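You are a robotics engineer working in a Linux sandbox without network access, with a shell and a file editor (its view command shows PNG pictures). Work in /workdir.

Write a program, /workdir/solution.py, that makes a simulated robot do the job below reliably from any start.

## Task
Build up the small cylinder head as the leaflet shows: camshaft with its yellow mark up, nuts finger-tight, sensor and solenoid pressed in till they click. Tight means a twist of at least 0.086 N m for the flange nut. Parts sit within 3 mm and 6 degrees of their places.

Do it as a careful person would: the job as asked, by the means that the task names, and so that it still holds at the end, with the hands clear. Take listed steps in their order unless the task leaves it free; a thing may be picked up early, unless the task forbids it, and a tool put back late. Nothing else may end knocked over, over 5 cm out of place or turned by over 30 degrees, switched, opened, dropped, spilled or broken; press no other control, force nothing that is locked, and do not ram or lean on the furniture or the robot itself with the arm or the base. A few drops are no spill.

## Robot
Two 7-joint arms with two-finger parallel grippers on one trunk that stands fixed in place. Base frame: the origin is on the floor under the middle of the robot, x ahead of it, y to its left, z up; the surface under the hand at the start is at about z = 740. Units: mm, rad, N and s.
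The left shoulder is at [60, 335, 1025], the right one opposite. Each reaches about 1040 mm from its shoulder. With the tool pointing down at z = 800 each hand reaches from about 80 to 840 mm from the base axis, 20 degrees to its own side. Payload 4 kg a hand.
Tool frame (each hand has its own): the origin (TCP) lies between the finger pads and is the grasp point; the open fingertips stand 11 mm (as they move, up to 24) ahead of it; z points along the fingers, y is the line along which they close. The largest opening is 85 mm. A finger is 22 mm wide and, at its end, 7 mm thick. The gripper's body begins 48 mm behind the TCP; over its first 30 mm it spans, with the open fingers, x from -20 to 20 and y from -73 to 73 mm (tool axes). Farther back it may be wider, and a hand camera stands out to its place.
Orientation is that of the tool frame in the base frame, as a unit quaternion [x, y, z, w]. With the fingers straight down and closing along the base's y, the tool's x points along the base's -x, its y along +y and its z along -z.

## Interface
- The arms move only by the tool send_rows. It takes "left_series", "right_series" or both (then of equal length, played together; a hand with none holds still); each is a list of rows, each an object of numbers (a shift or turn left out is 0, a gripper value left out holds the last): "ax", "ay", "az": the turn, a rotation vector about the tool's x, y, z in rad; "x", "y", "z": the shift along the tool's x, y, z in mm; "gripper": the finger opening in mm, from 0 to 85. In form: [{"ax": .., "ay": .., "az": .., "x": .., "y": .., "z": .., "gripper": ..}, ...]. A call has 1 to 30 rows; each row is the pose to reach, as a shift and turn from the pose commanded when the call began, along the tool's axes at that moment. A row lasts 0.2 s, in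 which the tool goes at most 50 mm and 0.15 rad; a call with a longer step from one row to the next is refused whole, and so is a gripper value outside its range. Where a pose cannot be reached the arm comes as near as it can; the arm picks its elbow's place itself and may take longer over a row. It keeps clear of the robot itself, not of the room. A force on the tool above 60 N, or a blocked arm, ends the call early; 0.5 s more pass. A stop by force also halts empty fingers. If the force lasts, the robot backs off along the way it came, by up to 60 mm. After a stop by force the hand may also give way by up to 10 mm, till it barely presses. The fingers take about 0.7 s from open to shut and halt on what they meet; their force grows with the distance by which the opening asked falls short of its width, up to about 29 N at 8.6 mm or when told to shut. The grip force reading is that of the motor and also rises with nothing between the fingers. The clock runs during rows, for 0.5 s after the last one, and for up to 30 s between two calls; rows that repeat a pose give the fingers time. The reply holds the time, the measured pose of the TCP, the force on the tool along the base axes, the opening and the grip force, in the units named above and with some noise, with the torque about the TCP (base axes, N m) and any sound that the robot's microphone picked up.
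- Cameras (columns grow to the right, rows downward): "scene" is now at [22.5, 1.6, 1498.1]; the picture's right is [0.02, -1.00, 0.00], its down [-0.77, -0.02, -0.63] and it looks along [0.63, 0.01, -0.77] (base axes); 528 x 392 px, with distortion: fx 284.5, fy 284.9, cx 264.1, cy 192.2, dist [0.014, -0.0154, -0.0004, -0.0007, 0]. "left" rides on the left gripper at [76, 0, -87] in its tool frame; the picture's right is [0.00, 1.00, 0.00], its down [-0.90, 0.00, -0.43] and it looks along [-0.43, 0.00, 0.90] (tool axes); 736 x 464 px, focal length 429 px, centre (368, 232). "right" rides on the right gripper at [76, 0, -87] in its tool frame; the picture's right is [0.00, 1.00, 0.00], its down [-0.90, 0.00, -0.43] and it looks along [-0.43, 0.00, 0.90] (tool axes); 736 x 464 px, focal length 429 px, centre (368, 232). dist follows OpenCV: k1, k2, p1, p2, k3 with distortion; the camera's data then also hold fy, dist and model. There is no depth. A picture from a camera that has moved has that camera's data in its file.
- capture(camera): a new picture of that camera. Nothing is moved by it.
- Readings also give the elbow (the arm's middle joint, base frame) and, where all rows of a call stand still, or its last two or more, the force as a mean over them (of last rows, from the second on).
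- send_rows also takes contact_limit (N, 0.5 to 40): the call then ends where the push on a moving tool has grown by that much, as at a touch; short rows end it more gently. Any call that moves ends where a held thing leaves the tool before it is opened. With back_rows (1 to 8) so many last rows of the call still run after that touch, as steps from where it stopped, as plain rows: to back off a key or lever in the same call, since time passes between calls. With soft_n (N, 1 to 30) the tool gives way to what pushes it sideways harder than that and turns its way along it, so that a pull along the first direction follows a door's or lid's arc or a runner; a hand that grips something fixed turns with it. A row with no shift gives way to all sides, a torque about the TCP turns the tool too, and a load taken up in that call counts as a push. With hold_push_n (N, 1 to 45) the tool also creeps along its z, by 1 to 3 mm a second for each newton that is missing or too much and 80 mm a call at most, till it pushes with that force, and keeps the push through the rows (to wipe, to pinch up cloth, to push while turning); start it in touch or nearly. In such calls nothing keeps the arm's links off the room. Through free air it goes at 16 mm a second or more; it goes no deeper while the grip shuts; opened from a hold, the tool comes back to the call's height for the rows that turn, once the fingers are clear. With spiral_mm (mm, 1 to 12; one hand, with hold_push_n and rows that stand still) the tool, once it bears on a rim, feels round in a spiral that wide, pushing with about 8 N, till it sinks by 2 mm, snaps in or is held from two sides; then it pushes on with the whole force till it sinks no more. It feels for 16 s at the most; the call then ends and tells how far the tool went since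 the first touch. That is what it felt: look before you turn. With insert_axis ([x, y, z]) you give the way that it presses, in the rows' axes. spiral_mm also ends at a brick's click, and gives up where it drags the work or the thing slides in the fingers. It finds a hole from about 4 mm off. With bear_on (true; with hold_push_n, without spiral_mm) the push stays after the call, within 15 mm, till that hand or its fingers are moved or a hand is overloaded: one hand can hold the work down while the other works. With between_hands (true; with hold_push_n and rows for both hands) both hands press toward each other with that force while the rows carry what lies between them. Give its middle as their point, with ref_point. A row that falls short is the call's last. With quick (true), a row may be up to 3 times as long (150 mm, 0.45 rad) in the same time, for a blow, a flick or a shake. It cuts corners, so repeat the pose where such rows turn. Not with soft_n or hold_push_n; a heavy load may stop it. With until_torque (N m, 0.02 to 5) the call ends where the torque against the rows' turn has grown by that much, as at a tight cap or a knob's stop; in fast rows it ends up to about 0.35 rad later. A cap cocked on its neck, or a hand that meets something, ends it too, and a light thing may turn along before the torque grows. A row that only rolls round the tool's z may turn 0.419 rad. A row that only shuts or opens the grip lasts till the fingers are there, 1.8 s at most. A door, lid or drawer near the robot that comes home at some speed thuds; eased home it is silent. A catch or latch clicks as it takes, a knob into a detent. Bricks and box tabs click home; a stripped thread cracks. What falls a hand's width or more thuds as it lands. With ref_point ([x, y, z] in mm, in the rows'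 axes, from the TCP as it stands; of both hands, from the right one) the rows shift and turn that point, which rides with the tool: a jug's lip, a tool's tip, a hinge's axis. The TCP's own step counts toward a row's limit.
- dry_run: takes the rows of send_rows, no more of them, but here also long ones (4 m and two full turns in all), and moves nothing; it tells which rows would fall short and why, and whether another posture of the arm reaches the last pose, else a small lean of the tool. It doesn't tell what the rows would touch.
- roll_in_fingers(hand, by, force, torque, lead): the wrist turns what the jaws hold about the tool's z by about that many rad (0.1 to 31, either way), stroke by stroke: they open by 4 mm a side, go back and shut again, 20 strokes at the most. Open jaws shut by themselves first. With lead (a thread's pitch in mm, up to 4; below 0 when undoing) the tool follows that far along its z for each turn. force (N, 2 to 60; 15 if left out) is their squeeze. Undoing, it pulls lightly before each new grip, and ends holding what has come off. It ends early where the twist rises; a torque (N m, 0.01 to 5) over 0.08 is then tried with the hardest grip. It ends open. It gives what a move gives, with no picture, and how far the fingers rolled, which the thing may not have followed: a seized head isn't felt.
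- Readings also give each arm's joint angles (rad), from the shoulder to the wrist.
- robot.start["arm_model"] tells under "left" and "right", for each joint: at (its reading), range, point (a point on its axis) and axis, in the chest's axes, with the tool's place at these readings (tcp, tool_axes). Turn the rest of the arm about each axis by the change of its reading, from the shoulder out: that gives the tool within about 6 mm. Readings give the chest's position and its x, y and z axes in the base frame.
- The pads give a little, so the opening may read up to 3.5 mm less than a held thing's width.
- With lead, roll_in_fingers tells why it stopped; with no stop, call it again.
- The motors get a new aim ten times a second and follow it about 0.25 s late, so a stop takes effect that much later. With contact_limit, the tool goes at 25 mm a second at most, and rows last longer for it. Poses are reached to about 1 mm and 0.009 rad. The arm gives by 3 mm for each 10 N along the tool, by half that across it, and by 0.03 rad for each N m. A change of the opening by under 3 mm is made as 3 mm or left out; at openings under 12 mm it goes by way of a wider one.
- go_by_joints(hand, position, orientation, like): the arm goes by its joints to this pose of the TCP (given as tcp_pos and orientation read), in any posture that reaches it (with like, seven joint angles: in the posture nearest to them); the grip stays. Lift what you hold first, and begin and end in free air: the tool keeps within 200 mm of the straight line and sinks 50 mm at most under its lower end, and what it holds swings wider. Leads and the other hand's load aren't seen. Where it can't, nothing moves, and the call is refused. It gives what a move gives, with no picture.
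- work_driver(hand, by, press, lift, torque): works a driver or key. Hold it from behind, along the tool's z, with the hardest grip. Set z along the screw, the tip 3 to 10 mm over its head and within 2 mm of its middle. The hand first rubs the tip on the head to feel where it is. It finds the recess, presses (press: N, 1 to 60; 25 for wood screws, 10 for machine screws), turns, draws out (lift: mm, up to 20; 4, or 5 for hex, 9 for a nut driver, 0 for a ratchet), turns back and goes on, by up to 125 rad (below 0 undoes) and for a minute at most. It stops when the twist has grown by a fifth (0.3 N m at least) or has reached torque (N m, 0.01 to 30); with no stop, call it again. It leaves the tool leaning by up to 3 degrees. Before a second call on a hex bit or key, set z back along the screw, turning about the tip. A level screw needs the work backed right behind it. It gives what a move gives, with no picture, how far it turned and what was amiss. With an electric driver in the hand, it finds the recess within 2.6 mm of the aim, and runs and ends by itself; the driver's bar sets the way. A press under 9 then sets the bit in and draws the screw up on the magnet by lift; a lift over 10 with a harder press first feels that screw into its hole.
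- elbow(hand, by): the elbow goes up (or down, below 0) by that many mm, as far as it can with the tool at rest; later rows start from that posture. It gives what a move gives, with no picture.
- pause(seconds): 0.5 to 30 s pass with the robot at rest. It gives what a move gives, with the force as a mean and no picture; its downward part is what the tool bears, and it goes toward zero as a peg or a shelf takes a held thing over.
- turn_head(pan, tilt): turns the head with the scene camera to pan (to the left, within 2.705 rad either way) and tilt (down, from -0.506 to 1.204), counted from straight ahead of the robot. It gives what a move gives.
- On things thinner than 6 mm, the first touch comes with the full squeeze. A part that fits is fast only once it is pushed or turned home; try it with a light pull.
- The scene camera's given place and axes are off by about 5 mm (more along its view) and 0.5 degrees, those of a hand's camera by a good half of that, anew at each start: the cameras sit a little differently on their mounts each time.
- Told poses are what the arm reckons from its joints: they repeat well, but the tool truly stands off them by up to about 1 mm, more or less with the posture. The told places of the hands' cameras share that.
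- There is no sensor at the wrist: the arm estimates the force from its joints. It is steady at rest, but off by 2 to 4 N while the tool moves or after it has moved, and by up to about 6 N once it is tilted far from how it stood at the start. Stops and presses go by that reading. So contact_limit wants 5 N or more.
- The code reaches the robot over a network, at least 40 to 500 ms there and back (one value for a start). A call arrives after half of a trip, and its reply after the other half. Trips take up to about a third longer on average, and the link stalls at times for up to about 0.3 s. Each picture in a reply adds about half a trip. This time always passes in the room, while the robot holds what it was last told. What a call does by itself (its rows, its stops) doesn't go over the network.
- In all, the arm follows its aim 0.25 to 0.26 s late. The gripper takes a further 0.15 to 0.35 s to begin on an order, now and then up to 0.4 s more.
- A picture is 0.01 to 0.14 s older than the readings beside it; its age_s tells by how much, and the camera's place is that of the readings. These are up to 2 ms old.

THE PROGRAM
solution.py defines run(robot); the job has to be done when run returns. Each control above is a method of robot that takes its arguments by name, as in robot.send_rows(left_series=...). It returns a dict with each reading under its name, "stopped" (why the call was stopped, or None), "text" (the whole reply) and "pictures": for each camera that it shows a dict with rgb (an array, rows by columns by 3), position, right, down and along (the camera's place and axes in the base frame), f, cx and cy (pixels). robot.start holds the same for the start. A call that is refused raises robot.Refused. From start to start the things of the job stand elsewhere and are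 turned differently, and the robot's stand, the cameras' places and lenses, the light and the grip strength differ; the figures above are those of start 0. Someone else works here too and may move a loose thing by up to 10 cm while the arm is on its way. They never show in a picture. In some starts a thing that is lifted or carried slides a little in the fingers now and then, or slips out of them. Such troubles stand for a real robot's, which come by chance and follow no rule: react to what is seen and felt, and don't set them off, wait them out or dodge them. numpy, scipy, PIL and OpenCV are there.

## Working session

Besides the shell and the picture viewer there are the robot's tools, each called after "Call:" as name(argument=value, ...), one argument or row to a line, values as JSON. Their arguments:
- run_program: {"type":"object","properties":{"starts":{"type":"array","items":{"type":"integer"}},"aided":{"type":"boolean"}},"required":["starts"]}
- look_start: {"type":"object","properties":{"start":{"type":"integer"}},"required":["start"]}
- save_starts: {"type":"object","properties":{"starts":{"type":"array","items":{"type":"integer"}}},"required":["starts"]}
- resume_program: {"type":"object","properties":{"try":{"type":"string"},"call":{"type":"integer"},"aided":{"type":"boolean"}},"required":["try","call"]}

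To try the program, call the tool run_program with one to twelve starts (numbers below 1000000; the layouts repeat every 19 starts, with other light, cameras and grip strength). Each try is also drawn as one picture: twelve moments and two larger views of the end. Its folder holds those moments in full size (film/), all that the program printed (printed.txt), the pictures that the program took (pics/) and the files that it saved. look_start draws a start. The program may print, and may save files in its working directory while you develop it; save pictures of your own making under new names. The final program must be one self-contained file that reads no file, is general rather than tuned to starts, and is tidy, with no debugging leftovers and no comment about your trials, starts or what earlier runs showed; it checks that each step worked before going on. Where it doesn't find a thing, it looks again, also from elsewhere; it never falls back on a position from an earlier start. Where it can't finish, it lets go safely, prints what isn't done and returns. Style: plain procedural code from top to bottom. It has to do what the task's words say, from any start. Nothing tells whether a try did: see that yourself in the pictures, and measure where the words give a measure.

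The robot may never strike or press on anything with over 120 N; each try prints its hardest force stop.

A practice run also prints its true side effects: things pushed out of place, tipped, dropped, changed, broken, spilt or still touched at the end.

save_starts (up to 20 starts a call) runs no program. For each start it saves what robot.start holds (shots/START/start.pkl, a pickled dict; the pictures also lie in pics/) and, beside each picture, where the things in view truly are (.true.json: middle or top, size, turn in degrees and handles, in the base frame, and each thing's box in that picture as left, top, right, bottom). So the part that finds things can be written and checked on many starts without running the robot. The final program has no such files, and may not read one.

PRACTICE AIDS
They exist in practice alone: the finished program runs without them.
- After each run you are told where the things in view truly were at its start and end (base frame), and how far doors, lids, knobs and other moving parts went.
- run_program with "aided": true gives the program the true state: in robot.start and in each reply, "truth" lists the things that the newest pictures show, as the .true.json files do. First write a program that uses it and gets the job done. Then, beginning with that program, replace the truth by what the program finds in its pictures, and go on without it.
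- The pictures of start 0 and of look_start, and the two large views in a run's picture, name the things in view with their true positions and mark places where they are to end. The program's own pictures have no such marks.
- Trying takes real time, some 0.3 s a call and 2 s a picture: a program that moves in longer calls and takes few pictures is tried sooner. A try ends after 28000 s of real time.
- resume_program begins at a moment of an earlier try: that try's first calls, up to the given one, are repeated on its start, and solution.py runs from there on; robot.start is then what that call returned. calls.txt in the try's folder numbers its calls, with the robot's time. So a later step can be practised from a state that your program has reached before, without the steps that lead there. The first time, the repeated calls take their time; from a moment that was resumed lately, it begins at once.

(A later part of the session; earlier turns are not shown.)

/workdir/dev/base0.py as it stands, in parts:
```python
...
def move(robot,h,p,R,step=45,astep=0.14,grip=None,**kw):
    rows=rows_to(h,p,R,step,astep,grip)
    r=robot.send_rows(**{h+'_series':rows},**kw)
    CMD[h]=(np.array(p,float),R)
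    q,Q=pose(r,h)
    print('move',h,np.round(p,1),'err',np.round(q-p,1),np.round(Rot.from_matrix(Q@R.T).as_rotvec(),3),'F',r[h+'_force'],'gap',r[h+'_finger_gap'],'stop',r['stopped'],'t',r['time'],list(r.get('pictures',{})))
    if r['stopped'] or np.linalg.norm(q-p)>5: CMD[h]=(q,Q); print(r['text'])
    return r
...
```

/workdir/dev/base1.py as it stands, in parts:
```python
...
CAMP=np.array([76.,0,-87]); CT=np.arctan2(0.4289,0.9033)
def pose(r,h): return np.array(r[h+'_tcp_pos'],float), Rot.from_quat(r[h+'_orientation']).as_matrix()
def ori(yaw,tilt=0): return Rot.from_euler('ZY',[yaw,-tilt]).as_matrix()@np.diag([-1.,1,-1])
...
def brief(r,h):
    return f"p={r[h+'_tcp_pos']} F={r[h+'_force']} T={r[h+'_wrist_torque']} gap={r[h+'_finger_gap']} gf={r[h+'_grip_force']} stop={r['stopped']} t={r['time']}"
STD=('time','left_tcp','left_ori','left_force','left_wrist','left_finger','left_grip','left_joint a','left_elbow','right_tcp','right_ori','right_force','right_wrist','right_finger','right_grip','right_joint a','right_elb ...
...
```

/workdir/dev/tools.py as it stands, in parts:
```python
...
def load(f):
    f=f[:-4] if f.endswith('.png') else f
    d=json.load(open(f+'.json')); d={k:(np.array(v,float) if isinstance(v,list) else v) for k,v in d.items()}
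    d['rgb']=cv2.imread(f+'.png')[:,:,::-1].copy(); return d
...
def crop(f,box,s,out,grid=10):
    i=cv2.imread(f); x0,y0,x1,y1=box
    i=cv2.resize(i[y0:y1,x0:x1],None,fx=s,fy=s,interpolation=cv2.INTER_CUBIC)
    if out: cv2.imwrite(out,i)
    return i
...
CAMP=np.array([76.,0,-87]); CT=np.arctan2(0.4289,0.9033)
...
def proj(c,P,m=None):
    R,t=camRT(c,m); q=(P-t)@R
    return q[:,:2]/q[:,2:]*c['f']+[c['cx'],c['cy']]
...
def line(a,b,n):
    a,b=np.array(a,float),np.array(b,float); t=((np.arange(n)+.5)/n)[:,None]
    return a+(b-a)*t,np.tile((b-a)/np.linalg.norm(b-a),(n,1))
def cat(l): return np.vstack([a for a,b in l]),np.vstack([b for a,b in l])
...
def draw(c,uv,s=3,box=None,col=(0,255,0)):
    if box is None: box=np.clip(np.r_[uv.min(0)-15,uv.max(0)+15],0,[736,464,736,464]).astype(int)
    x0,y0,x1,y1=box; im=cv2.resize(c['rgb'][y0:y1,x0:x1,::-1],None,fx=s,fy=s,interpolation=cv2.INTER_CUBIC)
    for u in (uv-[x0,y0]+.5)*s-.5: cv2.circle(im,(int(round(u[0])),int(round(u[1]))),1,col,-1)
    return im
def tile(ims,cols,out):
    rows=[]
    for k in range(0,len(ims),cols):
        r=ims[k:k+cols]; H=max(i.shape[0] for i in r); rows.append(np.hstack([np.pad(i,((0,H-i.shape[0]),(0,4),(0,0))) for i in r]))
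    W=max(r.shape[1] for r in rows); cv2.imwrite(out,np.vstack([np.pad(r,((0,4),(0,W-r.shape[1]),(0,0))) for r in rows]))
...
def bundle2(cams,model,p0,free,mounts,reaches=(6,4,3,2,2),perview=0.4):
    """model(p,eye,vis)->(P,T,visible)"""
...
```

View /tmp/a.png

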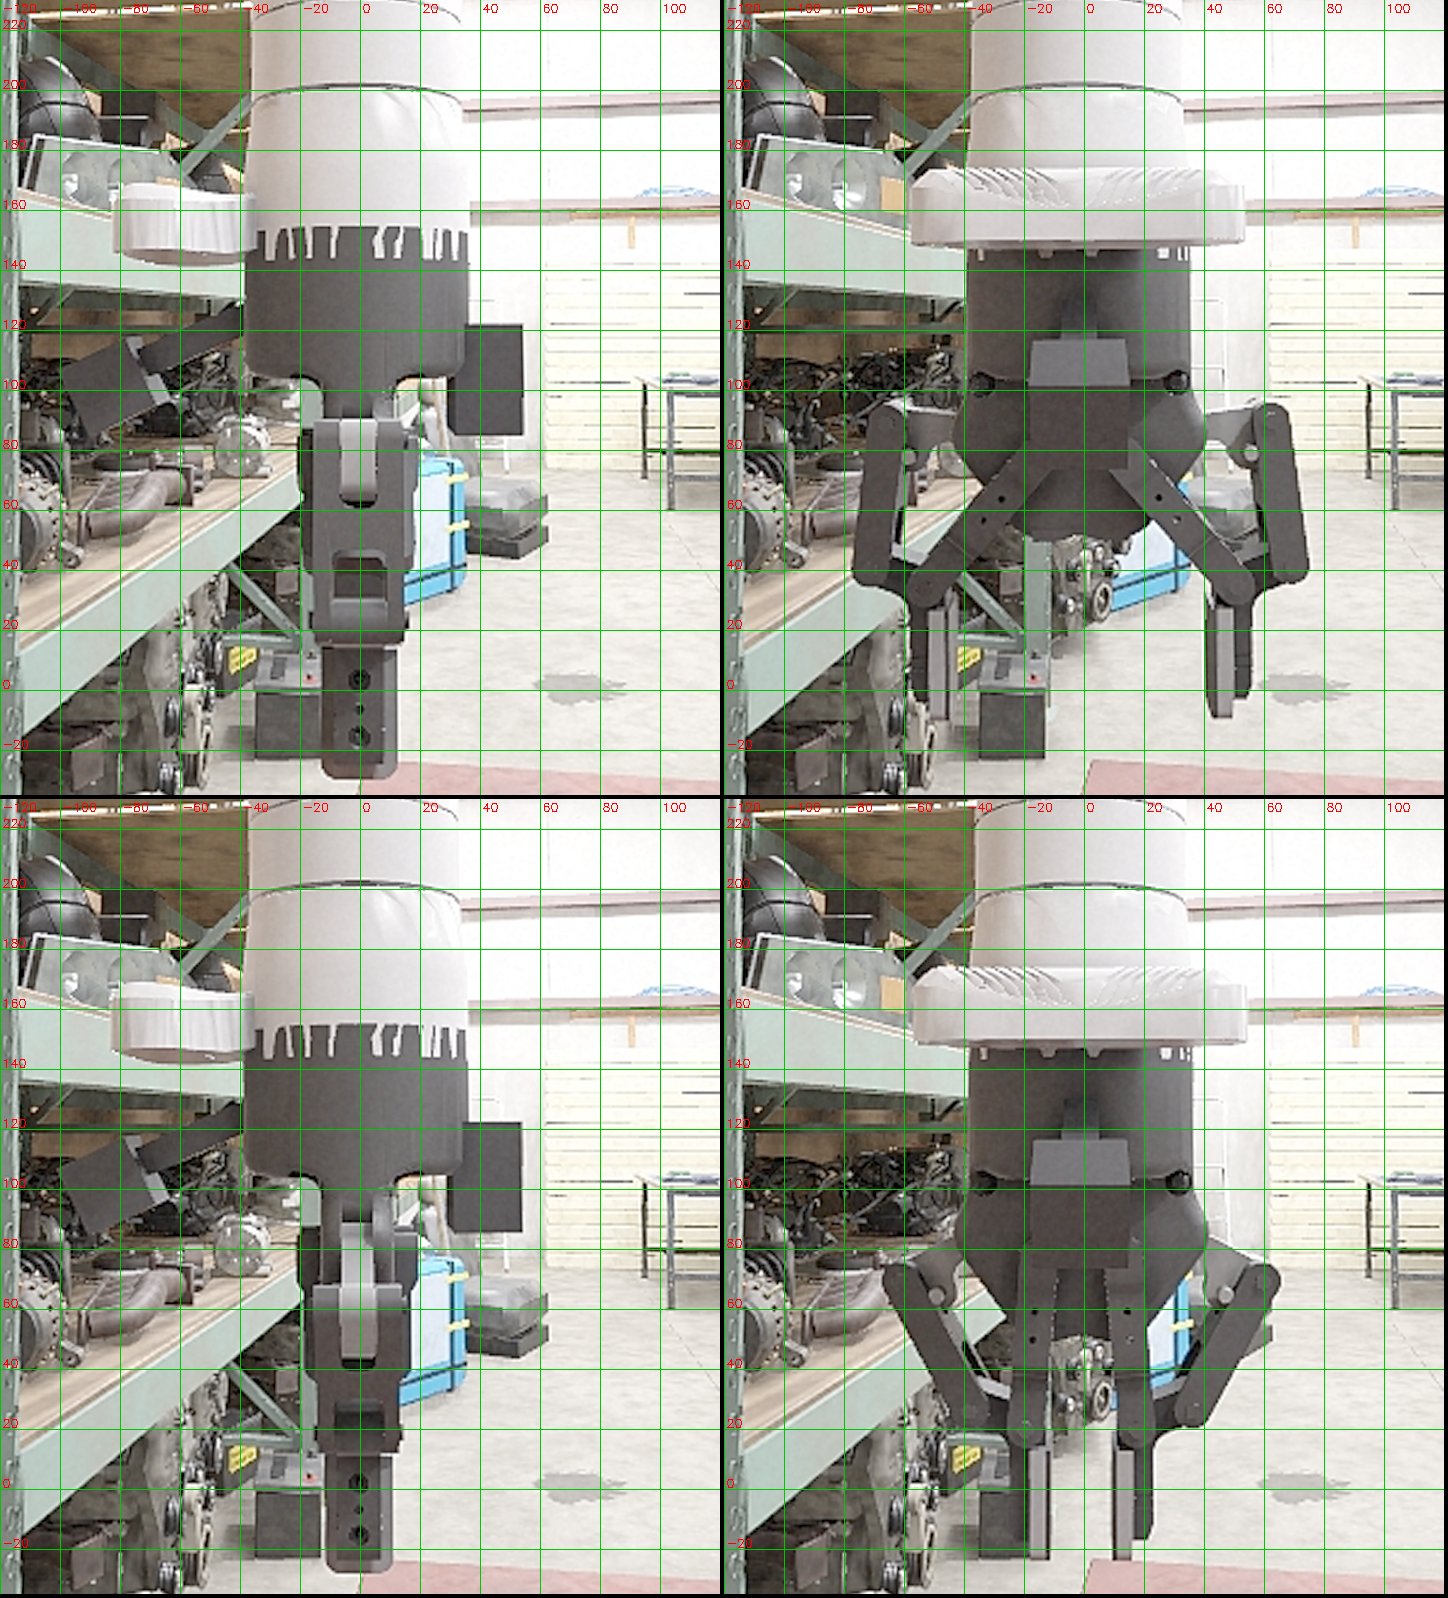

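```bash
cd /workdir/dev
cat > fit_fing.py <<'E'
from tools import *
import pickle
P='../runs/004_start0/pics/'
mL=pickle.load(open('head_fit2.pkl','rb'))[1]
def toolcam(f):
    c=load(f); c['position']=CAMP.copy(); c['right']=np.array([0,1.,0]); c['down']=np.array([-np.cos(CT),0,-np.sin(CT)]); c['along']=np.array([-np.sin(CT),0,np.cos(CT)]); return c
def fing(p,eye,vis):
    l=[]
    for k in(-1,1):
        y=k*p['g']+p['y0']; yo=k*(p['g']+p['th'])+p['y0']; t=p['tip']
        l+=[line([-6+p['x0'],y,t],[5+p['x0'],y,t],14),line([p['x0']-p['w'],y,t-6],[p['x0']-p['w'],y,t-30],14),line([p['x0']+p['w'],yo,t-5],[p['x0']+p['w'],yo,t-12],10),
            line([p['x0']+p['w']-p['ch'],y+k*1.5,t-p['ch']],[p['x0']+p['w']-p['ch'],yo-k*1,t-p['ch']],8),line([p['x0']+p['w'],y+k*p['rub'],t-6],[p['x0']+p['w'],y+k*p['rub'],t-34],14)]
    A,B=cat(l); return A,B,np.ones(len(A),bool)
if __name__=='__main__':
    cams=[toolcam(P+f'{k:03d}_left') for k in(66,56,61)]
    p=dict(g=42.6,y0=0,x0=0,tip=11,w=11,th=7,ch=1,rub=1.2)
    A=fing(p,0,0)[0]; a=draw(cams[0],proj(cams[0],A,mL),5,(70,280,260,464))
    p,im=bundle2(cams,fing,p,['y0','x0','tip','th','ch','rub','w'],[mL]*3,reaches=(6,4,3,2),perview=0.01)
    b=draw(*im[0],5,(70,280,260,464))
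    tile([a,b]+[crop(P+f'{k}_right.png',(220,250,520,464),3,None) for k in(109,116)],2,'/tmp/a.png')
E
python3 fit_fing.py
```

```text
{'y0': -0.38, 'x0': -0.13, 'tip': 10.86, 'th': 6.7, 'ch': 1.29, 'rub': 1.62, 'w': 10.86} med 0.07 dv [[0.0, -0.0, 0.0], [0.0, 0.0, 0.0], [-0.0, -0.0, -0.0]]
```

View /tmp/a.png

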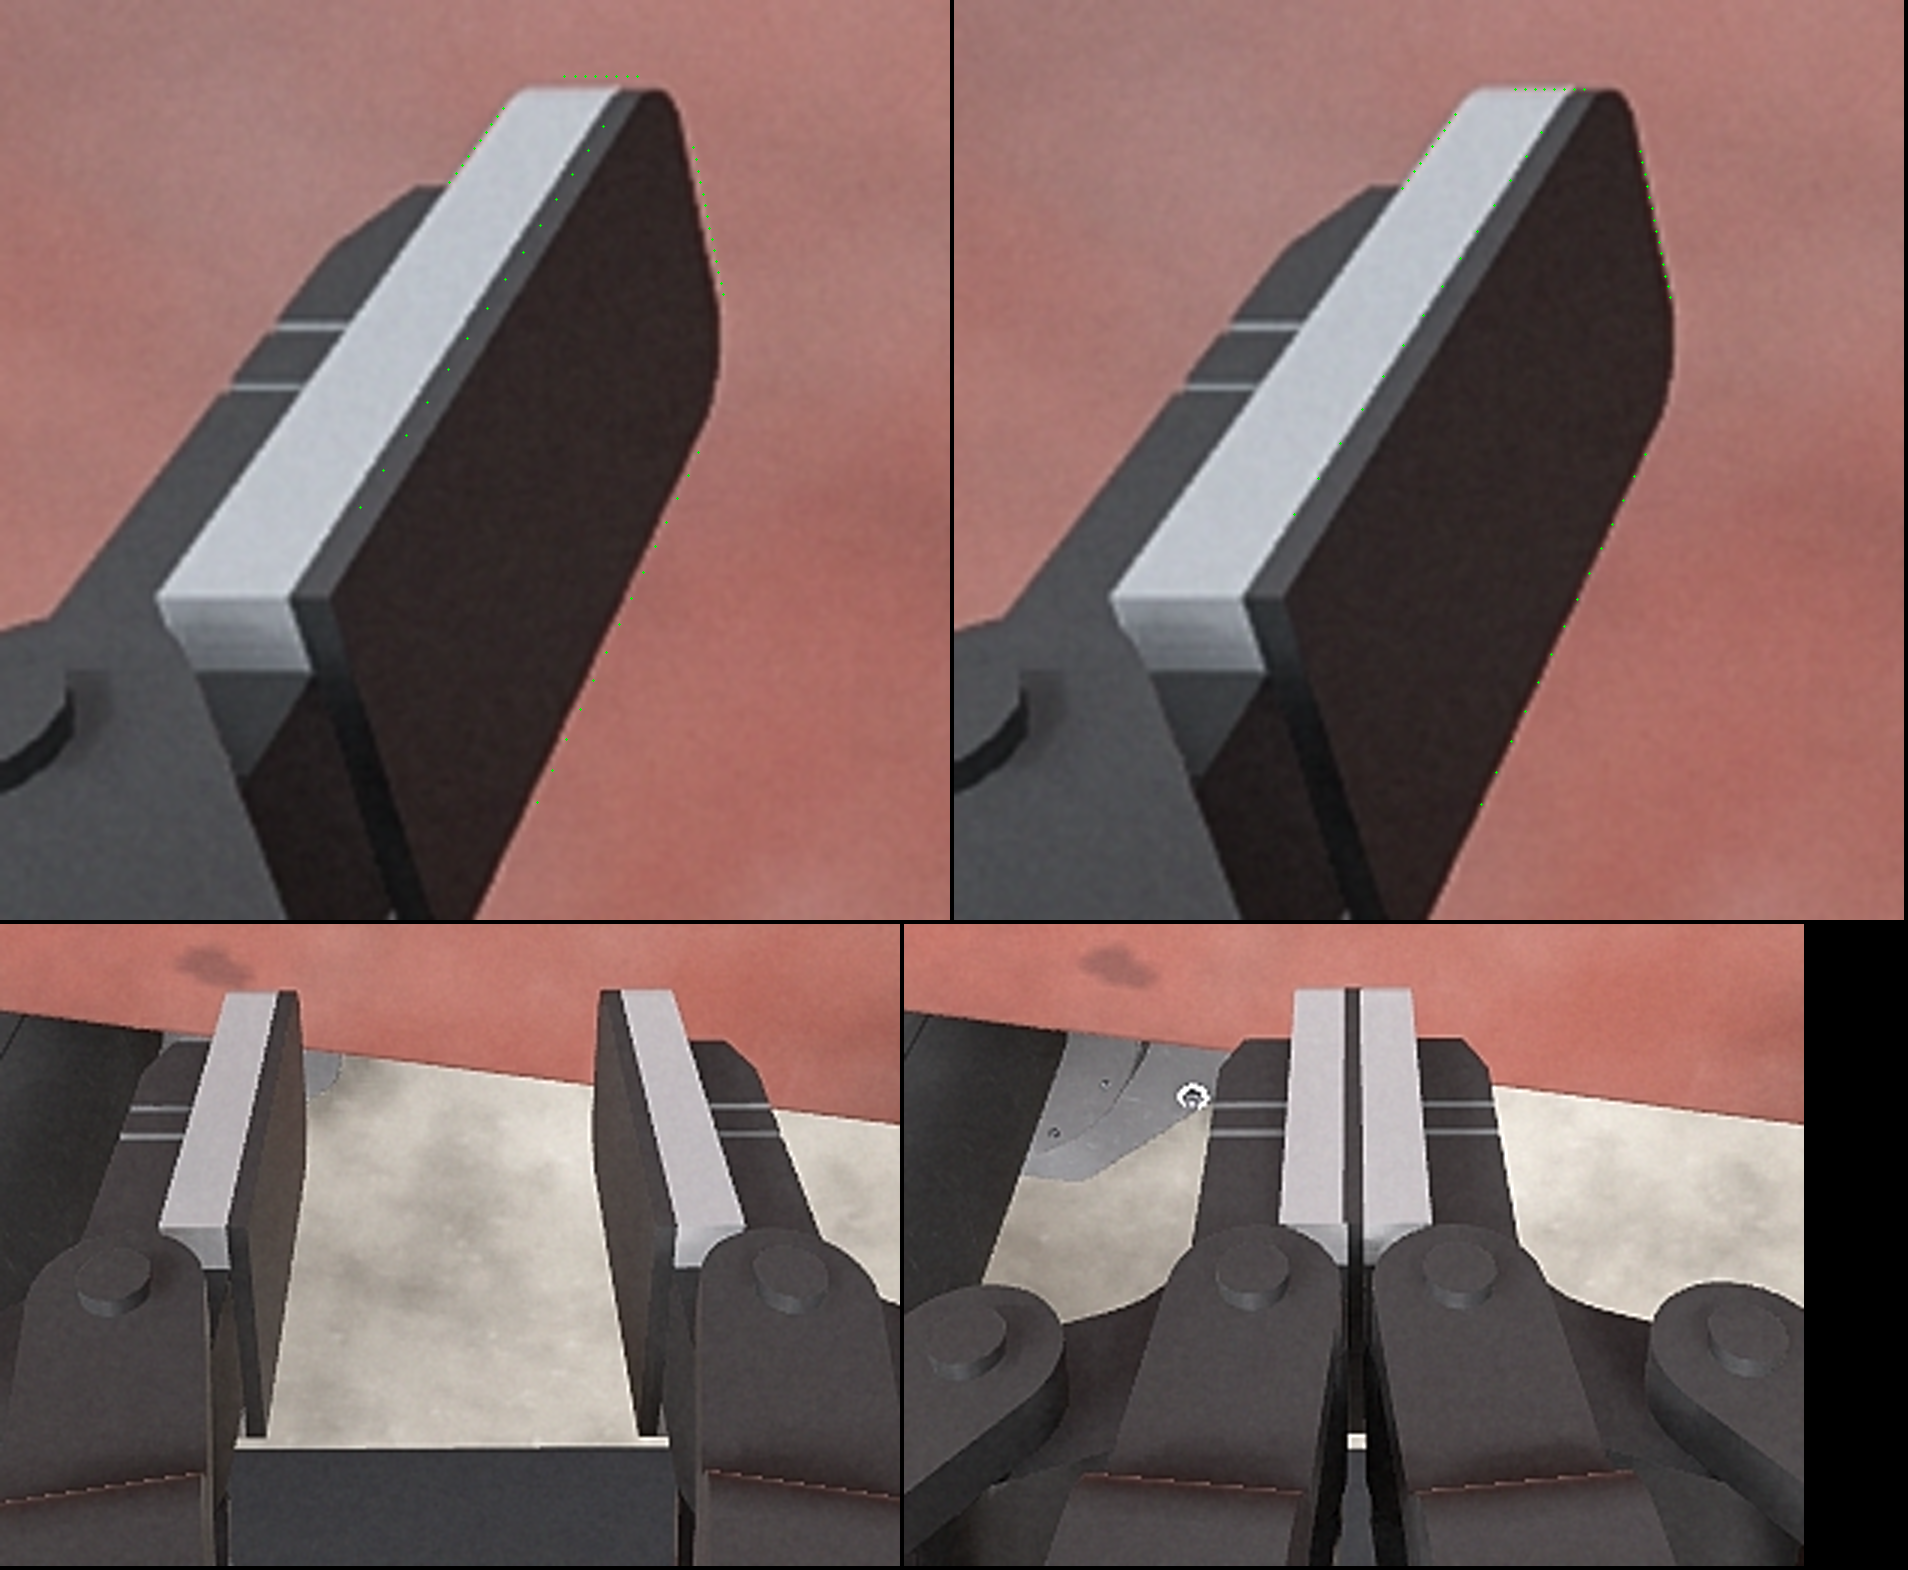

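```bash
cd /workdir/dev; cat > s1_shapes.py <<'E'
"""Builds up the small cylinder head: tappets, camshaft, caps, nuts, solenoid and sensor.

Every thing is found by laying its drawn edges over the hand cameras' pictures. Each part is
measured again in the fingers, set into its place by feel and then checked by sight.
Poses are 4 x 4 matrices in the base frame; lengths are in mm, angles in rad.
"""
import cv2
import numpy as np
from numpy import pi
from numpy.linalg import inv, norm
from scipy.spatial.transform import Rotation

# ---------------------------------------------------------------- poses

TABLE = 740.0
HANDS = ("left", "right")


def shift(x=0.0, y=0.0, z=0.0):
    pose = np.eye(4)
    pose[:3, 3] = x, y, z
    return pose


def turn(x=0.0, y=0.0, z=0.0):
    pose = np.eye(4)
    pose[:3, :3] = Rotation.from_rotvec([x, y, z]).as_matrix()
    return pose


def apply(pose, points):
    return np.asarray(points, float) @ pose[:3, :3].T + pose[:3, 3]


def pointing(point, yaw, tilt=0.0, roll=0.0):
    """Tool pose with the fingers down and the camera looking towards yaw; tilt leans them that way."""
    return shift(*point) @ turn(z=yaw) @ turn(y=-tilt) @ turn(x=roll) @ turn(y=pi)


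def angles_of(pose):
    yaw, pitch, roll = Rotation.from_matrix((pose @ turn(y=pi))[:3, :3]).as_euler("ZYX")
    return np.array([yaw, -pitch, roll])


def heading(vector):
    return np.arctan2(vector[1], vector[0])


def wrap(angle):
    return (angle + pi) % (2 * pi) - pi


def angle_between(a, b):
    return np.arccos(np.clip(a @ b / norm(a) / norm(b), -1, 1))


# ---------------------------------------------------------------- shapes of the things
# A shape has solids (upright rods and blocks), the edges that show in a picture, and the rods
# whose side outlines show.

def rod(z0, z1, radius, x=0.0, y=0.0):
    return {"round": True, "middle": np.array([x, y, (z0 + z1) / 2]),
            "half": np.array([radius, radius, (z1 - z0) / 2])}


def block(x0, x1, y0, y1, z0, z1):
    low, high = np.array([x0, y0, z0], float), np.array([x1, y1, z1], float)
    return {"round": False, "middle": (low + high) / 2, "half": np.abs(high - low) / 2}


def ring(z, radius, x=0.0, y=0.0, pitch=1.5):
    a = np.linspace(0, 2 * pi, max(16, int(2 * pi * radius / pitch)), endpoint=False) + 0.03
    return np.stack([x + radius * np.cos(a), y + radius * np.sin(a), z + 0 * a, -np.sin(a), np.cos(a), 0 * a], 1)


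def line(a, b, pitch=1.5):
    a, b = np.array(a, float), np.array(b, float)
    count = max(2, int(norm(b - a) / pitch))
    points = a + (b - a) * (np.arange(count)[:, None] + 0.5) / count
    return np.hstack([points, np.tile((b - a) / norm(b - a), (count, 1))])


def polygon(corners, z, pitch=1.5):
    return np.vstack([line([*a, z], [*b, z], pitch) for a, b in zip(corners, np.roll(corners, -1, 0))])


def rectangle(x0, x1, y0, y1, z, pitch=1.5):
    return polygon([(x0, y0), (x1, y0), (x1, y1), (x0, y1)], z, pitch)


def shape(solids, edges, outlined=()):
    return {"solids": list(solids), "edges": np.vstack(edges), "outlined": list(outlined)}


def stepped(steps, more_solids=(), more_edges=(), pitch=1.5):
    """A turned part from its steps (from, to, radius)."""
    rods = [rod(*step) for step in steps]
    rings = [ring(z, radius, pitch=pitch) for z0, z1, radius in steps for z in (z0, z1)]
    return shape(rods + list(more_solids), rings + list(more_edges), rods)


def plug_shape(length):
    return stepped([(2, 15, 8), (15, 17, 8.4), (17, 22, 8), (22, 25, 12.4), (25, length - 12, 11.4),
                    (length - 12, length, 7.5)], [rod(0, 2, 6.3)], [ring(0, 6.3)])


# The head's frame: x along the camshaft, towards the sensor's corner; z up from the table.
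CAM_Y, CAM_Z, CAP_TOP, STUD_TOP, BORE_TOP, PORT_TOP = 14.0, 99.0, 119.0, 127.0, 72.0, 84.0
BORES = [(x, CAM_Y) for x in (-81, -29, 29, 81)]
SADDLES = [(x, CAM_Y) for x in (-55, 55)]
STUDS = [(x, y + side) for x, y in SADDLES for side in (-24, 24)]
PORTS = {"solenoid": (-5, -43), "sensor": (88, -43)}
BOLT_HOLES = [(90, 48), (0, 48), (-90, 48), (40, -43), (-88, -43)]
PLUG_LENGTH = {"solenoid": 68.0, "sensor": 56.0}
HEXAGON = [(7.5 * np.cos(a), 7.5 * np.sin(a)) for a in np.arange(6) * pi / 3]

SHAPES = {
    "head": shape(
        [block(-112, 112, -66, 66, 0, 59)]
        + [block(-112, 112, 60 * s, 66 * s, 59, 63) for s in (-1, 1)]
        + [block(106 * s, 112 * s, -66, 66, 59, 63) for s in (-1, 1)]
        + [rod(59, 70.5, 18.4, x, y) for x, y in BORES]
        + [rod(59, 82.6, 12.7, x, y) for x, y in PORTS.values()]
        + [block(x - 9, x + 9, y - 33, y + 33, 59, CAM_Z) for x, y in SADDLES]
        + [rod(CAM_Z, STUD_TOP, 3.9, x, y) for x, y in STUDS],
        [rectangle(-111.9, 111.9, -65.9, 65.9, 63, 4)]
        + [ring(60, radius, x, y) for x, y in BOLT_HOLES for radius in (5.05, 9)]
        + [ring(z, radius, x, y, 3) for x, y in BORES for z, radius in ((71.7, 18.45), (70.5, 15.15))]
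        + [ring(z, radius, x, y, 2) for x, y in PORTS.values() for z, radius in ((83.7, 12.7), (82.6, 8.55))]
        + [rectangle(x - 9.1, x + 9.1, y + 12.1 * s, y + 33.1 * s, CAM_Z, 4) for x, y in SADDLES for s in (-1, 1)]
        + [ring(STUD_TOP, 2.8, x, y) for x, y in STUDS]),
    "tappet": shape([rod(0, 23.5, 15)], [ring(24, 14.6, pitch=1), ring(0.5, 15, pitch=4)], [rod(1, 23, 15)]),
    # The camshaft's z runs along it, away from the flange; its x points to the yellow mark.
    "camshaft": stepped(
        [(-129.5, -118, 20.8), (-118, -87, 11.5), (-68.8, -66, 15.5), (-66, -44, 11.9), (-44, -41.2, 15.5),
         (-23, 23, 11.5), (46.4, 63.6, 11.9), (87, 99.7, 11.5)],
        [rod(-118, 99, 11.4)] + [rod(z - 6, z + 6, 16) for z in (-81, -29, 29, 81)]
        + [rod(z - 6, z + 6, 10, y=y) for z, y in ((-81, -12.5), (-29, 12.5), (29, -12.5), (81, 12.5))],
        [ring(z + side, 16, pitch=2.5) for z in (-81, -29, 29, 81) for side in (-6.1, 6.1)], pitch=2.5),
    "cap": shape(
        [block(-9, 9, -16, 16, 0, 20)] + [rod(0, 20, 9, y=y) for y in (-24, 24)],
        [ring(20, radius, y=y, pitch=1) for y in (-24, 24) for radius in (4.3, 8.75)]
        + [line([x, -16, 20], [x, 16, 20], 1) for x in (-9.05, 9.05)]),
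    "nut": shape([rod(0, 1.5, 8.4), rod(1.5, 12, 6.6)],
                 [ring(12, 4.15, pitch=0.7), polygon(HEXAGON, 12, 1), ring(1, 8.4)]),
    "solenoid": plug_shape(PLUG_LENGTH["solenoid"]),
    "sensor": plug_shape(PLUG_LENGTH["sensor"]),
    "stand": shape([block(-60, 60, -25, 25, 0, 5)] + [rod(5, 31, 12.4, x) for x in (-30, 30)],
                   [rectangle(-60, 60, -25, 25, 5, 3)] + [ring(31, r, x) for x in (-30, 30) for r in (9.3, 12.4)]),
}


def fingertip(gap):
    """How far the fingertips stand ahead of the TCP at this opening."""
    return np.sqrt(57.5 ** 2 - (gap / 2 - 5.5) ** 2) - 33.1


def gripper_solids(gap):
    tip = fingertip(gap)
    solids = [block(-20, 20, -42, 42, -100, -48), rod(-300, -100, 40), block(60, 101, -17, 17, -120, -80),
              block(35, 70, -8, 8, -130, -103), block(-56, -30, -17, 17, -123, -84),
              block(35, 82, -47, 47, -166, -143)]
    for side in (-1, 1):
        inner = side * gap / 2
        solids += [block(-11, 11, inner, inner + side * 7, tip - 38, tip),
                   block(-8, 8, inner, inner + side * 13.5, tip - 38, tip - 6),
                   block(-14, 14, inner, inner + side * 33, tip - 60, tip - 42),
                   block(-19, 19, inner, inner + side * 17, tip - 60, tip - 36),
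                   block(-19, 19, side * min(gap / 2, 10), side * (62 + gap / 6), -96, tip - 60)]
    return solids


def finger_shape(gap):
    tip, edges = fingertip(gap), []
    for side in (-1, 1):
        y = side * gap / 2
        edges += [line([-6, y, tip], [5, y, tip], 0.6), line([-10.9, y, tip - 6], [-10.9, y, tip - 30], 1),
                  line([10.9, y + side * 6.7, tip - 5], [10.9, y + side * 6.7, tip - 12], 0.7),
                  line([9.6, y + side * 1.5, tip - 1.3], [9.6, y + side * 5.7, tip - 1.3], 0.4)]
    return shape([], edges)


def corners_of(solid):
    """Points whose hull is the solid."""
    if solid["round"]:
        around = [(np.cos(a), np.sin(a)) for a in np.arange(12) * pi / 6]
    else:
        around = [(-1, -1), (-1, 1), (1, 1), (1, -1)]
    return solid["middle"] + solid["half"] * np.array([(x, y, z) for x, y in around for z in (-1, 1)])


E
cat > s2_sight.py <<'E'
# ---------------------------------------------------------------- what the program knows

STATE = {"robot": None, "reply": None}
ARMS = {hand: {"shoulder": np.array([60.0, 335.0 * side, 1025.0]), "side": side, "yaw": 0.0,
               "mount": np.eye(4), "held": None, "in_hand": None} for hand, side in zip(HANDS, (1, -1))}
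THINGS = []  # each has a kind, a pose (None while it is held) and says whether it is seated in the head


def the(kind):
    return next((thing for thing in THINGS if thing["kind"] == kind), None)


def tool_pose(hand):
    pose = shift(*STATE["reply"][hand + "_tcp_pos"])
    pose[:3, :3] = Rotation.from_quat(STATE["reply"][hand + "_orientation"]).as_matrix()
    return pose


def finger_gap(hand):
    return STATE["reply"][hand + "_finger_gap"]


# ---------------------------------------------------------------- pictures

CAMERA_LEAN = np.arctan2(0.4289, 0.9033)
CAMERA_IN_TOOL = shift(76, 0, -87) @ turn(y=-CAMERA_LEAN) @ turn(z=pi / 2)


def shot_from(picture, hand, gap):
    """A hand camera's picture with all that is needed to measure in it."""
    told = shift(*picture["position"])
    told[:3, :3] = Rotation.from_matrix(np.stack([picture[k] for k in ("right", "down", "along")], 1)).as_matrix()
    colours = np.asarray(picture["rgb"], np.float32)
    shot = {"hand": hand, "gap": gap, "told": told, "tool": told @ inv(CAMERA_IN_TOOL), "f": picture["f"],
            "centre": np.array([picture["cx"], picture["cy"]]), "colours": cv2.GaussianBlur(colours, (0, 0), 0.7)}
    smooth = cv2.GaussianBlur(colours, (0, 0), 1.2)
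    shot["slopes"] = np.stack([cv2.Sobel(smooth, -1, 1, 0), cv2.Sobel(smooth, -1, 0, 1)], 2) / 8
    covered = silhouette(shot, gripper_solids(gap), shot["tool"])
    if ARMS[hand]["held"]:
        covered |= silhouette(shot, SHAPES[ARMS[hand]["held"]["kind"]]["solids"], shot["tool"] @ ARMS[hand]["in_hand"])
    shot["covered"] = cv2.dilate(covered, np.ones((7, 7), np.uint8))
    return shot


def take_shot(hand):
    picture = STATE["robot"].capture(camera=hand)["pictures"][hand]
    dev_shot(hand)  # dev
    return shot_from(picture, hand, finger_gap(hand))


def camera_of(shot):
    return shot["told"] @ ARMS[shot["hand"]]["mount"]


def project(shot, points):
    local = apply(inv(camera_of(shot)), points)
    return local[..., :2] / np.maximum(local[..., 2:], 5.0) * shot["f"] + shot["centre"]


def on_level(shot, pixels, z):
    """The points at height z that these pixels show."""
    camera = camera_of(shot)
    flat = (np.asarray(pixels, float) - shot["centre"]) / shot["f"]
    rays = flat @ camera[:3, :2].T + camera[:3, 2]
    return camera[:3, 3] + rays * (z - camera[2, 3]) / np.minimum(rays[..., 2:], -1e-3)


def silhouette(shot, solids, pose):
    mask = np.zeros(shot["colours"].shape[:2], np.uint8)
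    for solid in solids:
        points = apply(pose, corners_of(solid))
        if apply(inv(camera_of(shot)), points)[:, 2].min() > 10:
            cv2.fillConvexPoly(mask, cv2.convexHull(np.round(project(shot, points)).astype(np.int32)), 1)
    return mask


def hidden(points, eye, solids):
    """Which points have one of the solids between them and the eye."""
    rays = eye - points
    rays[np.abs(rays) < 1e-6] = 1e-6
    result = np.zeros(len(points), bool)
    for solid in solids:
        start, half = points - solid["middle"], solid["half"] - 0.25
        a, b = (-half - start) / rays, (half - start) / rays
        enter, leave = np.minimum(a, b), np.maximum(a, b)
        if solid["round"]:
            speed, along = (rays[:, :2] ** 2).sum(1), (start[:, :2] * rays[:, :2]).sum(1)
            root = np.sqrt(np.maximum(along ** 2 - speed * ((start[:, :2] ** 2).sum(1) - half[0] ** 2), 0))
            enter[:, 0], leave[:, 0] = (-along - root) / speed, (-along + root) / speed
        result |= np.maximum(enter.max(1), 0) < np.minimum(leave.min(1), 1)
    return result


def visible_edges(form, pose, shot, others=None):
    """The shape's edges that should show. Without others, it lies in the fingers and nothing covers it."""
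    eye = camera_of(shot)[:3, 3]
    local_eye, edges = apply(inv(pose), eye), [form["edges"]]
    for solid in form["outlined"]:
        towards, (radius, _, half) = (local_eye - solid["middle"])[:2], solid["half"]
        for side in (-1, 1):
            a = heading(towards) + side * np.arccos(min(1, radius / norm(towards)))
            point = solid["middle"] + [radius * np.cos(a), radius * np.sin(a), 0]
            edges.append(line(point - [0, 0, half], point + [0, 0, half]))
    edges = np.vstack(edges)
    points = apply(pose, edges[:, :3])
    pixels = project(shot, points)
    rows, columns = shot["covered"].shape
    shown = (pixels > 4).all(1) & (pixels < [columns - 5, rows - 5]).all(1)
    shown &= ~hidden(edges[:, :3], local_eye, form["solids"])
    if others is not None:
        shown &= sample(shot["covered"], pixels) == 0
        for thing in others:
            back = inv(thing["pose"])
            shown[shown] = ~hidden(apply(back, points[shown]), apply(back, eye), SHAPES[thing["kind"]]["solids"])
    return edges[shown]


def sample(image, pixels):
    pixels = np.clip(np.round(pixels), 0, [image.shape[1] - 1, image.shape[0] - 1]).astype(int)
    return image[pixels[..., 1], pixels[..., 0]]


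def in_picture(edges, pose, shot):
    """Edge points in the camera's frame, their pixels and the edges' normals there."""
    local = inv(camera_of(shot)) @ pose
    points, tangents = apply(local, edges[:, :3]), edges[:, 3:] @ local[:3, :3].T
    flat = points[:, :2] / points[:, 2:]
    normals = (tangents[:, :2] - flat * tangents[:, 2:])[:, ::-1] * [1, -1]
    return points, flat * shot["f"] + shot["centre"], normals / (norm(normals, axis=1, keepdims=True) + 1e-9)


def edge_equations(edges, pose, shot, reach):
    """For each edge point: how it moves with a twist in the camera's frame, how far off the
    picture's edge lies (within reach pixels), and how clear that edge is."""
    points, pixels, normals = in_picture(edges, pose, shot)
    steps = np.arange(-reach - 1, reach + 1.01, 0.5)
    profiles = 0
    for aside in (-1, 0, 1):
        at = (pixels + aside * normals[:, ::-1] * [-1, 1])[:, None] + steps[:, None] * normals[:, None]
        profiles = profiles + cv2.remap(shot["colours"], at.astype(np.float32), None, cv2.INTER_LINEAR) / 3
    slope = norm(profiles[:, 2:] - profiles[:, :-2], axis=2) / np.sqrt(3)
    steps, before, here, after = steps[2:-2], slope[:, :-2], slope[:, 1:-1], slope[:, 2:]
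    peaks = here * (here >= before) * (here > after) * np.exp(-0.5 * (steps / (0.6 * reach)) ** 2)
    pick = np.arange(len(edges)), peaks.argmax(1)
    a, b, c = before[pick], here[pick], after[pick]
    offsets = steps[pick[1]] + 0.25 * np.clip((a - c) / np.minimum(a - 2 * b + c, -1e-6), -1, 1)
    clarity = np.clip((b - 2) / 12, 0, 1) * (peaks.max(1) > 0)
    depth = points[:, 2:]
    gain = np.hstack([normals, -(normals * points[:, :2]).sum(1, keepdims=True) / depth]) * shot["f"] / depth
    return np.hstack([gain, np.cross(points, gain)]), offsets, clarity


def robust_step(matrix, offsets, clarity, reach, slack, so_far):
    """The least-squares step that heeds no stray edges and keeps within about the slack."""
    step = np.zeros(len(slack))
    for scale in (reach, reach / 2, reach / 4, reach / 4):
        weights = 0.25 * clarity / (1 + ((offsets - matrix @ step) / max(scale, 0.5)) ** 2)
        step = np.linalg.solve((matrix.T * weights) @ matrix + np.diag(slack ** -2.0),
                               (matrix.T * weights) @ offsets - so_far / slack ** 2)
    return step


def twist_seen(frame, shot):
    """Turns a twist in this frame into one in the camera's frame."""
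    local = inv(camera_of(shot)) @ frame
    axes = local[:3, :3]
    return np.block([[axes, np.cross(local[:3, 3], axes.T).T], [np.zeros((3, 3)), axes]])


def twisted(pose, frame, twist):
    return frame @ shift(*twist[:3]) @ turn(*twist[3:]) @ inv(frame) @ pose


def middle_of(form):
    corners = np.vstack([corners_of(solid) for solid in form["solids"]])
    return (corners.min(0) + corners.max(0)) / 2


def fit(form, pose, shot, slack, others=None, axes=np.eye(4), reaches=(4, 3, 2, 2)):
    """Lays the shape onto the picture. Slack is how far it may shift along and turn about the
    axes. Gives the pose and the share of its edges that the picture bears out."""
    slack, so_far = np.maximum(slack, 1e-5), np.zeros(6)
    for number, reach in enumerate(reaches):
        if number in (0, len(reaches) - 2):
            edges = visible_edges(form, pose, shot, others)
        if len(edges) < 25:
            return pose, 0.0
        frame = axes.copy()
        frame[:3, 3] = apply(pose, middle_of(form))
        matrix, offsets, clarity = edge_equations(edges, pose, shot, reach)
        matrix = matrix @ twist_seen(frame, shot)
        step = robust_step(matrix, offsets, clarity, reach, slack, so_far)
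        pose, so_far = twisted(pose, frame, step), so_far + step
    return pose, float(np.mean(clarity * np.exp(-0.5 * ((offsets - matrix @ step) / 0.7) ** 2)))


def slide(form, pose, shot, span, others=None, normal=(0, 0, 1)):
    """Shifts the shape by up to span pixels, in the plane with this normal, to where it matches best."""
    edges = visible_edges(form, pose, shot, others)
    if len(edges) < 25:
        return pose, 0.0
    edges = edges[::1 + len(edges) // 300]
    _, pixels, normals = in_picture(edges, pose, shot)
    steps = np.linspace(-span, span, 2 * int(span / 1.5) + 1)
    shifts = np.stack(np.meshgrid(steps, steps), -1).reshape(-1, 2)
    slopes = np.einsum("snac,na->snc", sample(shot["slopes"], pixels + shifts[:, None]), normals.astype(np.float32))
    scores = np.minimum(norm(slopes, axis=2) / 20, 1).mean(1)
    camera, middle = camera_of(shot), apply(pose, edges[:, :3].mean(0))
    flat = (project(shot, middle) + shifts[scores.argmax()] - shot["centre"]) / shot["f"]
    ray = camera[:3, :2] @ flat + camera[:3, 2]
    moved = camera[:3, 3] + ray * ((middle - camera[:3, 3]) @ normal) / (ray @ normal)
    return shift(*(moved - middle)) @ pose, float(scores.max())


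def calibrate(hand, shots, head):
    """Finds how the camera truly sits on the hand, from views of the head and of the fingers."""
    form, count = SHAPES["head"], len(shots)
    slack = np.r_[[5] * 3, [0.02] * 3, 30, 30, 1, 1e-3, 1e-3, 0.3, [0.3, 0.3, 0.3, 5e-4, 5e-4, 5e-4] * count]
    so_far = np.zeros(len(slack))
    for number, shot in enumerate(shots):
        pose = max((slide(form, head @ turn(z=a), shot, 24, []) for a in (-0.025, 0, 0.025)), key=lambda f: f[1])[0]
        pose = fit(form, pose, shot, (9, 9, 5, 0.01, 0.01, 0.1), [], reaches=(5, 4, 3, 2))[0]
        off = inv(head) @ pose
        so_far[12 + 6 * number:][:6] = np.r_[off[:3, 3], Rotation.from_matrix(off[:3, :3]).as_rotvec()]
    for attempt, reach in enumerate((3, 3, 4, 3, 2, 2)):
        equations = []
        for number, shot in enumerate(shots):
            own = slice(12 + 6 * number, 18 + 6 * number)
            pose = twisted(head, head, so_far[own])
            matrix, offsets, clarity = edge_equations(visible_edges(form, pose, shot, []), pose, shot, reach)
            rows = np.zeros((len(matrix), len(slack)))
            rows[:, :6] = -matrix
            rows[:, 6:12] = rows[:, own] = matrix @ twist_seen(head, shot)
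            equations.append((rows, offsets, clarity))
            if attempt >= 2:
                edges = finger_shape(shot["gap"])["edges"]
                matrix, offsets, clarity = edge_equations(edges, shot["tool"], shot, reach)
                equations.append((np.pad(-matrix, ((0, 0), (0, len(slack) - 6))), offsets, clarity))
        matrix, offsets, clarity = (np.concatenate(part) for part in zip(*equations))
        step = robust_step(matrix, offsets, clarity, reach, slack, so_far)
        ARMS[hand]["mount"] = ARMS[hand]["mount"] @ shift(*step[:3]) @ turn(*step[3:6])
        head, so_far = twisted(head, head, step[6:12]), so_far + step
    dev("calibrated", hand, so_far[:3], np.degrees(so_far[3:6]), "head", head[:3, 3], np.degrees(heading(head[:3, 0])), "views", so_far[12:].reshape(-1, 6)[:, :3].ravel())  # dev
    return head, float(np.mean(clarity * np.exp(-0.5 * (offsets / 0.7) ** 2)))


E
cat > devlib.py <<'E'
import pickle as _pk, copy as _cp, traceback as _tb
_N=[0]; _LOG=[]
def _f(a):
    if isinstance(a,np.ndarray) and a.shape==(4,4): return '<%s %s>'%(_f(a[:3,3]),_f(np.degrees(Rotation.from_matrix(a[:3,:3]).as_euler('ZYX'))))
    if isinstance(a,(np.ndarray,list,tuple)) and len(a) and not isinstance(a[0],str): return '['+' '.join(_f(v) for v in a)+']'
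    if isinstance(a,(float,np.floating)): return ('%.2f'%a).rstrip('0').rstrip('.')
    return str(a)
def dev(*a):
    print('%6.1f'%(STATE['reply']['time'] if STATE['reply'] else 0),' '.join(_f(v) for v in a))
def dev_shot(hand):
    _N[0]+=1
    _LOG.append(dict(n=_N[0],hand=hand,gap=finger_gap(hand),arms=_cp.deepcopy(ARMS),things=_cp.deepcopy(THINGS),time=STATE['reply']['time']))
    _pk.dump(_LOG,open('shots.pkl','wb'))
_STD=('time','left_','right_','chest','head pan','left joints allow','right joints allow')
def dev_extra(r): return ' | '.join(l for l in r['text'].split('\n') if not l.startswith(_STD))
def dev_state(h):
    r=STATE['reply']; return 'p=%s F=%s T=%s gap=%s gf=%s'%(_f(r[h+'_tcp_pos']),_f(r[h+'_force']),_f(r[h+'_wrist_torque']),r[h+'_finger_gap'],r[h+'_grip_force'])
E
cat > off.py <<'E'
# offline access to the solution's functions
import glob,json,pickle,os,warnings,time
warnings.filterwarnings('ignore')
_d=os.path.dirname(os.path.abspath(__file__))
for _p in sorted(glob.glob(_d+'/s[0-9]_*.py'))+[_d+'/devlib.py']: exec(compile(open(_p).read(),_p,'exec'))
def loadpic(f):
    f=f[:-4] if f.endswith('.png') else f
    d=json.load(open(f+'.json')); d={k:(np.array(v,float) if isinstance(v,list) else v) for k,v in d.items()}
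    d['rgb']=cv2.imread(f+'.png')[:,:,::-1].copy(); return d
def loadshot(f,gap=85.2):
    p=loadpic(f); s=shot_from(p,'left' if 'left' in os.path.basename(f) else 'right',gap); s['rgb']=p['rgb']; s['file']=f; return s
def rundir(r): return glob.glob(f'/workdir/runs/{int(r):03d}_*')[0] if str(r).isdigit() else r
def runshots(r):
    d=rundir(r); log=pickle.load(open(d+'/shots.pkl','rb')); fs=[f for f in sorted(glob.glob(d+'/pics/*.png'),key=lambda f:int(os.path.basename(f).split('_')[0])) if not os.path.basename(f).startswith('000') and 'scene' not in f]
    return list(zip(log,fs))
def restore(entry):
    e,f=entry
    for h in ARMS: ARMS[h].update(e['arms'][h])
    THINGS[:]=e['things']; return loadshot(f,e['gap'])
def overlay(shot,items,s=3,box=None,pad=20):
    uv=[in_picture(visible_edges(SHAPES[k] if isinstance(k,str) else k,p,shot,o),p,shot)[1] for k,p,o in items]
    if box is None:
        a=np.vstack(uv+[np.zeros((0,2))]); box=np.clip(np.r_[a.min(0)-pad,a.max(0)+pad],0,[736,464,736,464]).astype(int) if len(a) else (0,0,736,464)
    x0,y0,x1,y1=box; im=cv2.resize(shot['rgb'][y0:y1,x0:x1,::-1],None,fx=s,fy=s,interpolation=cv2.INTER_CUBIC)
    for k,a in enumerate(uv):
        for u in (a-[x0,y0]+.5)*s-.5:
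            x,y=int(round(u[0])),int(round(u[1])); col=[(0,255,0),(255,255,0),(255,0,255),(0,255,255)][k%4]
            if s>=3: cv2.circle(im,(x,y),1,col,-1)
            elif 0<=x<im.shape[1] and 0<=y<im.shape[0]: im[y,x]=col
    return im
def label(im,t): return cv2.putText(np.ascontiguousarray(im),str(t),(3,14),0,0.45,(0,255,0),1)
def tile(ims,cols,out='/tmp/a.png'):
    rows=[]
    for k in range(0,len(ims),cols):
        r=ims[k:k+cols]; H=max(i.shape[0] for i in r); rows.append(np.hstack([np.pad(i,((0,H-i.shape[0]),(0,4),(0,0))) for i in r]))
    W=max(r.shape[1] for r in rows); cv2.imwrite(out,np.vstack([np.pad(r,((0,4),(0,W-r.shape[1]),(0,0))) for r in rows]))
E
python3 - <<'E'
from off import *
P='../runs/004_start0/pics/'
for ks in ((5,9,11,16,20,22,26,30,32),(9,20,30),(11,22,32),(9,20),(20,)):
    ARMS['left']['mount']=np.eye(4); t=time.time()
    print(calibrate('left',[loadshot(P+f'{k:03d}_left') for k in ks],shift(584,35,740)@turn(z=0.03))[1],time.time()-t)
E
```

```text
   0.0 calibrated left [2.53 0.46 0.84] [-0.36 -0.25 0.18] head [581.64 37.73 739.98] 0.67 views [-0.04 0.23 -0.01 -0.5 -0.15 -0.09 0.04 -0.11 -0.06 -0.17 -0.04 -0.19 -0.12 0.09 0.09 0.04 0.03 0.07 0.29 0.05 0.01 0.38 -0.08 0.04 0.07 -0.02 0.13]
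0.8629133998347237 3.8871304988861084
   0.0 calibrated left [2.58 0.46 0.85] [-0.36 -0.28 0.17] head [581.58 37.7 740] 0.68 views [-0.35 -0.13 -0.1 -0.04 0.18 0.08 0.39 -0.05 0.03]
0.8775460596997954 1.06691575050354
   0.0 calibrated left [2.43 0.49 0.84] [-0.35 -0.21 0.17] head [581.71 37.65 740.03] 0.68 views [-0.12 -0.08 -0.1 0.01 0 0.04 0.11 0.08 0.07]
0.8406707070624736 0.9298584461212158
   0.0 calibrated left [2.52 0.37 0.87] [-0.41 -0.24 0.19] head [581.24 37.74 739.97] 0.65 views [-0.14 -0.04 -0.08 0.14 0.04 0.08]
0.8780475281896996 0.6460573673248291
   0.0 calibrated left [0.46 0.56 0.8] [-0.3 -0.15 0.18] head [581.78 39.41 740.13] 0.69 views [-0 0 0.01]
0.7933011825148548 0.30234622955322266
```

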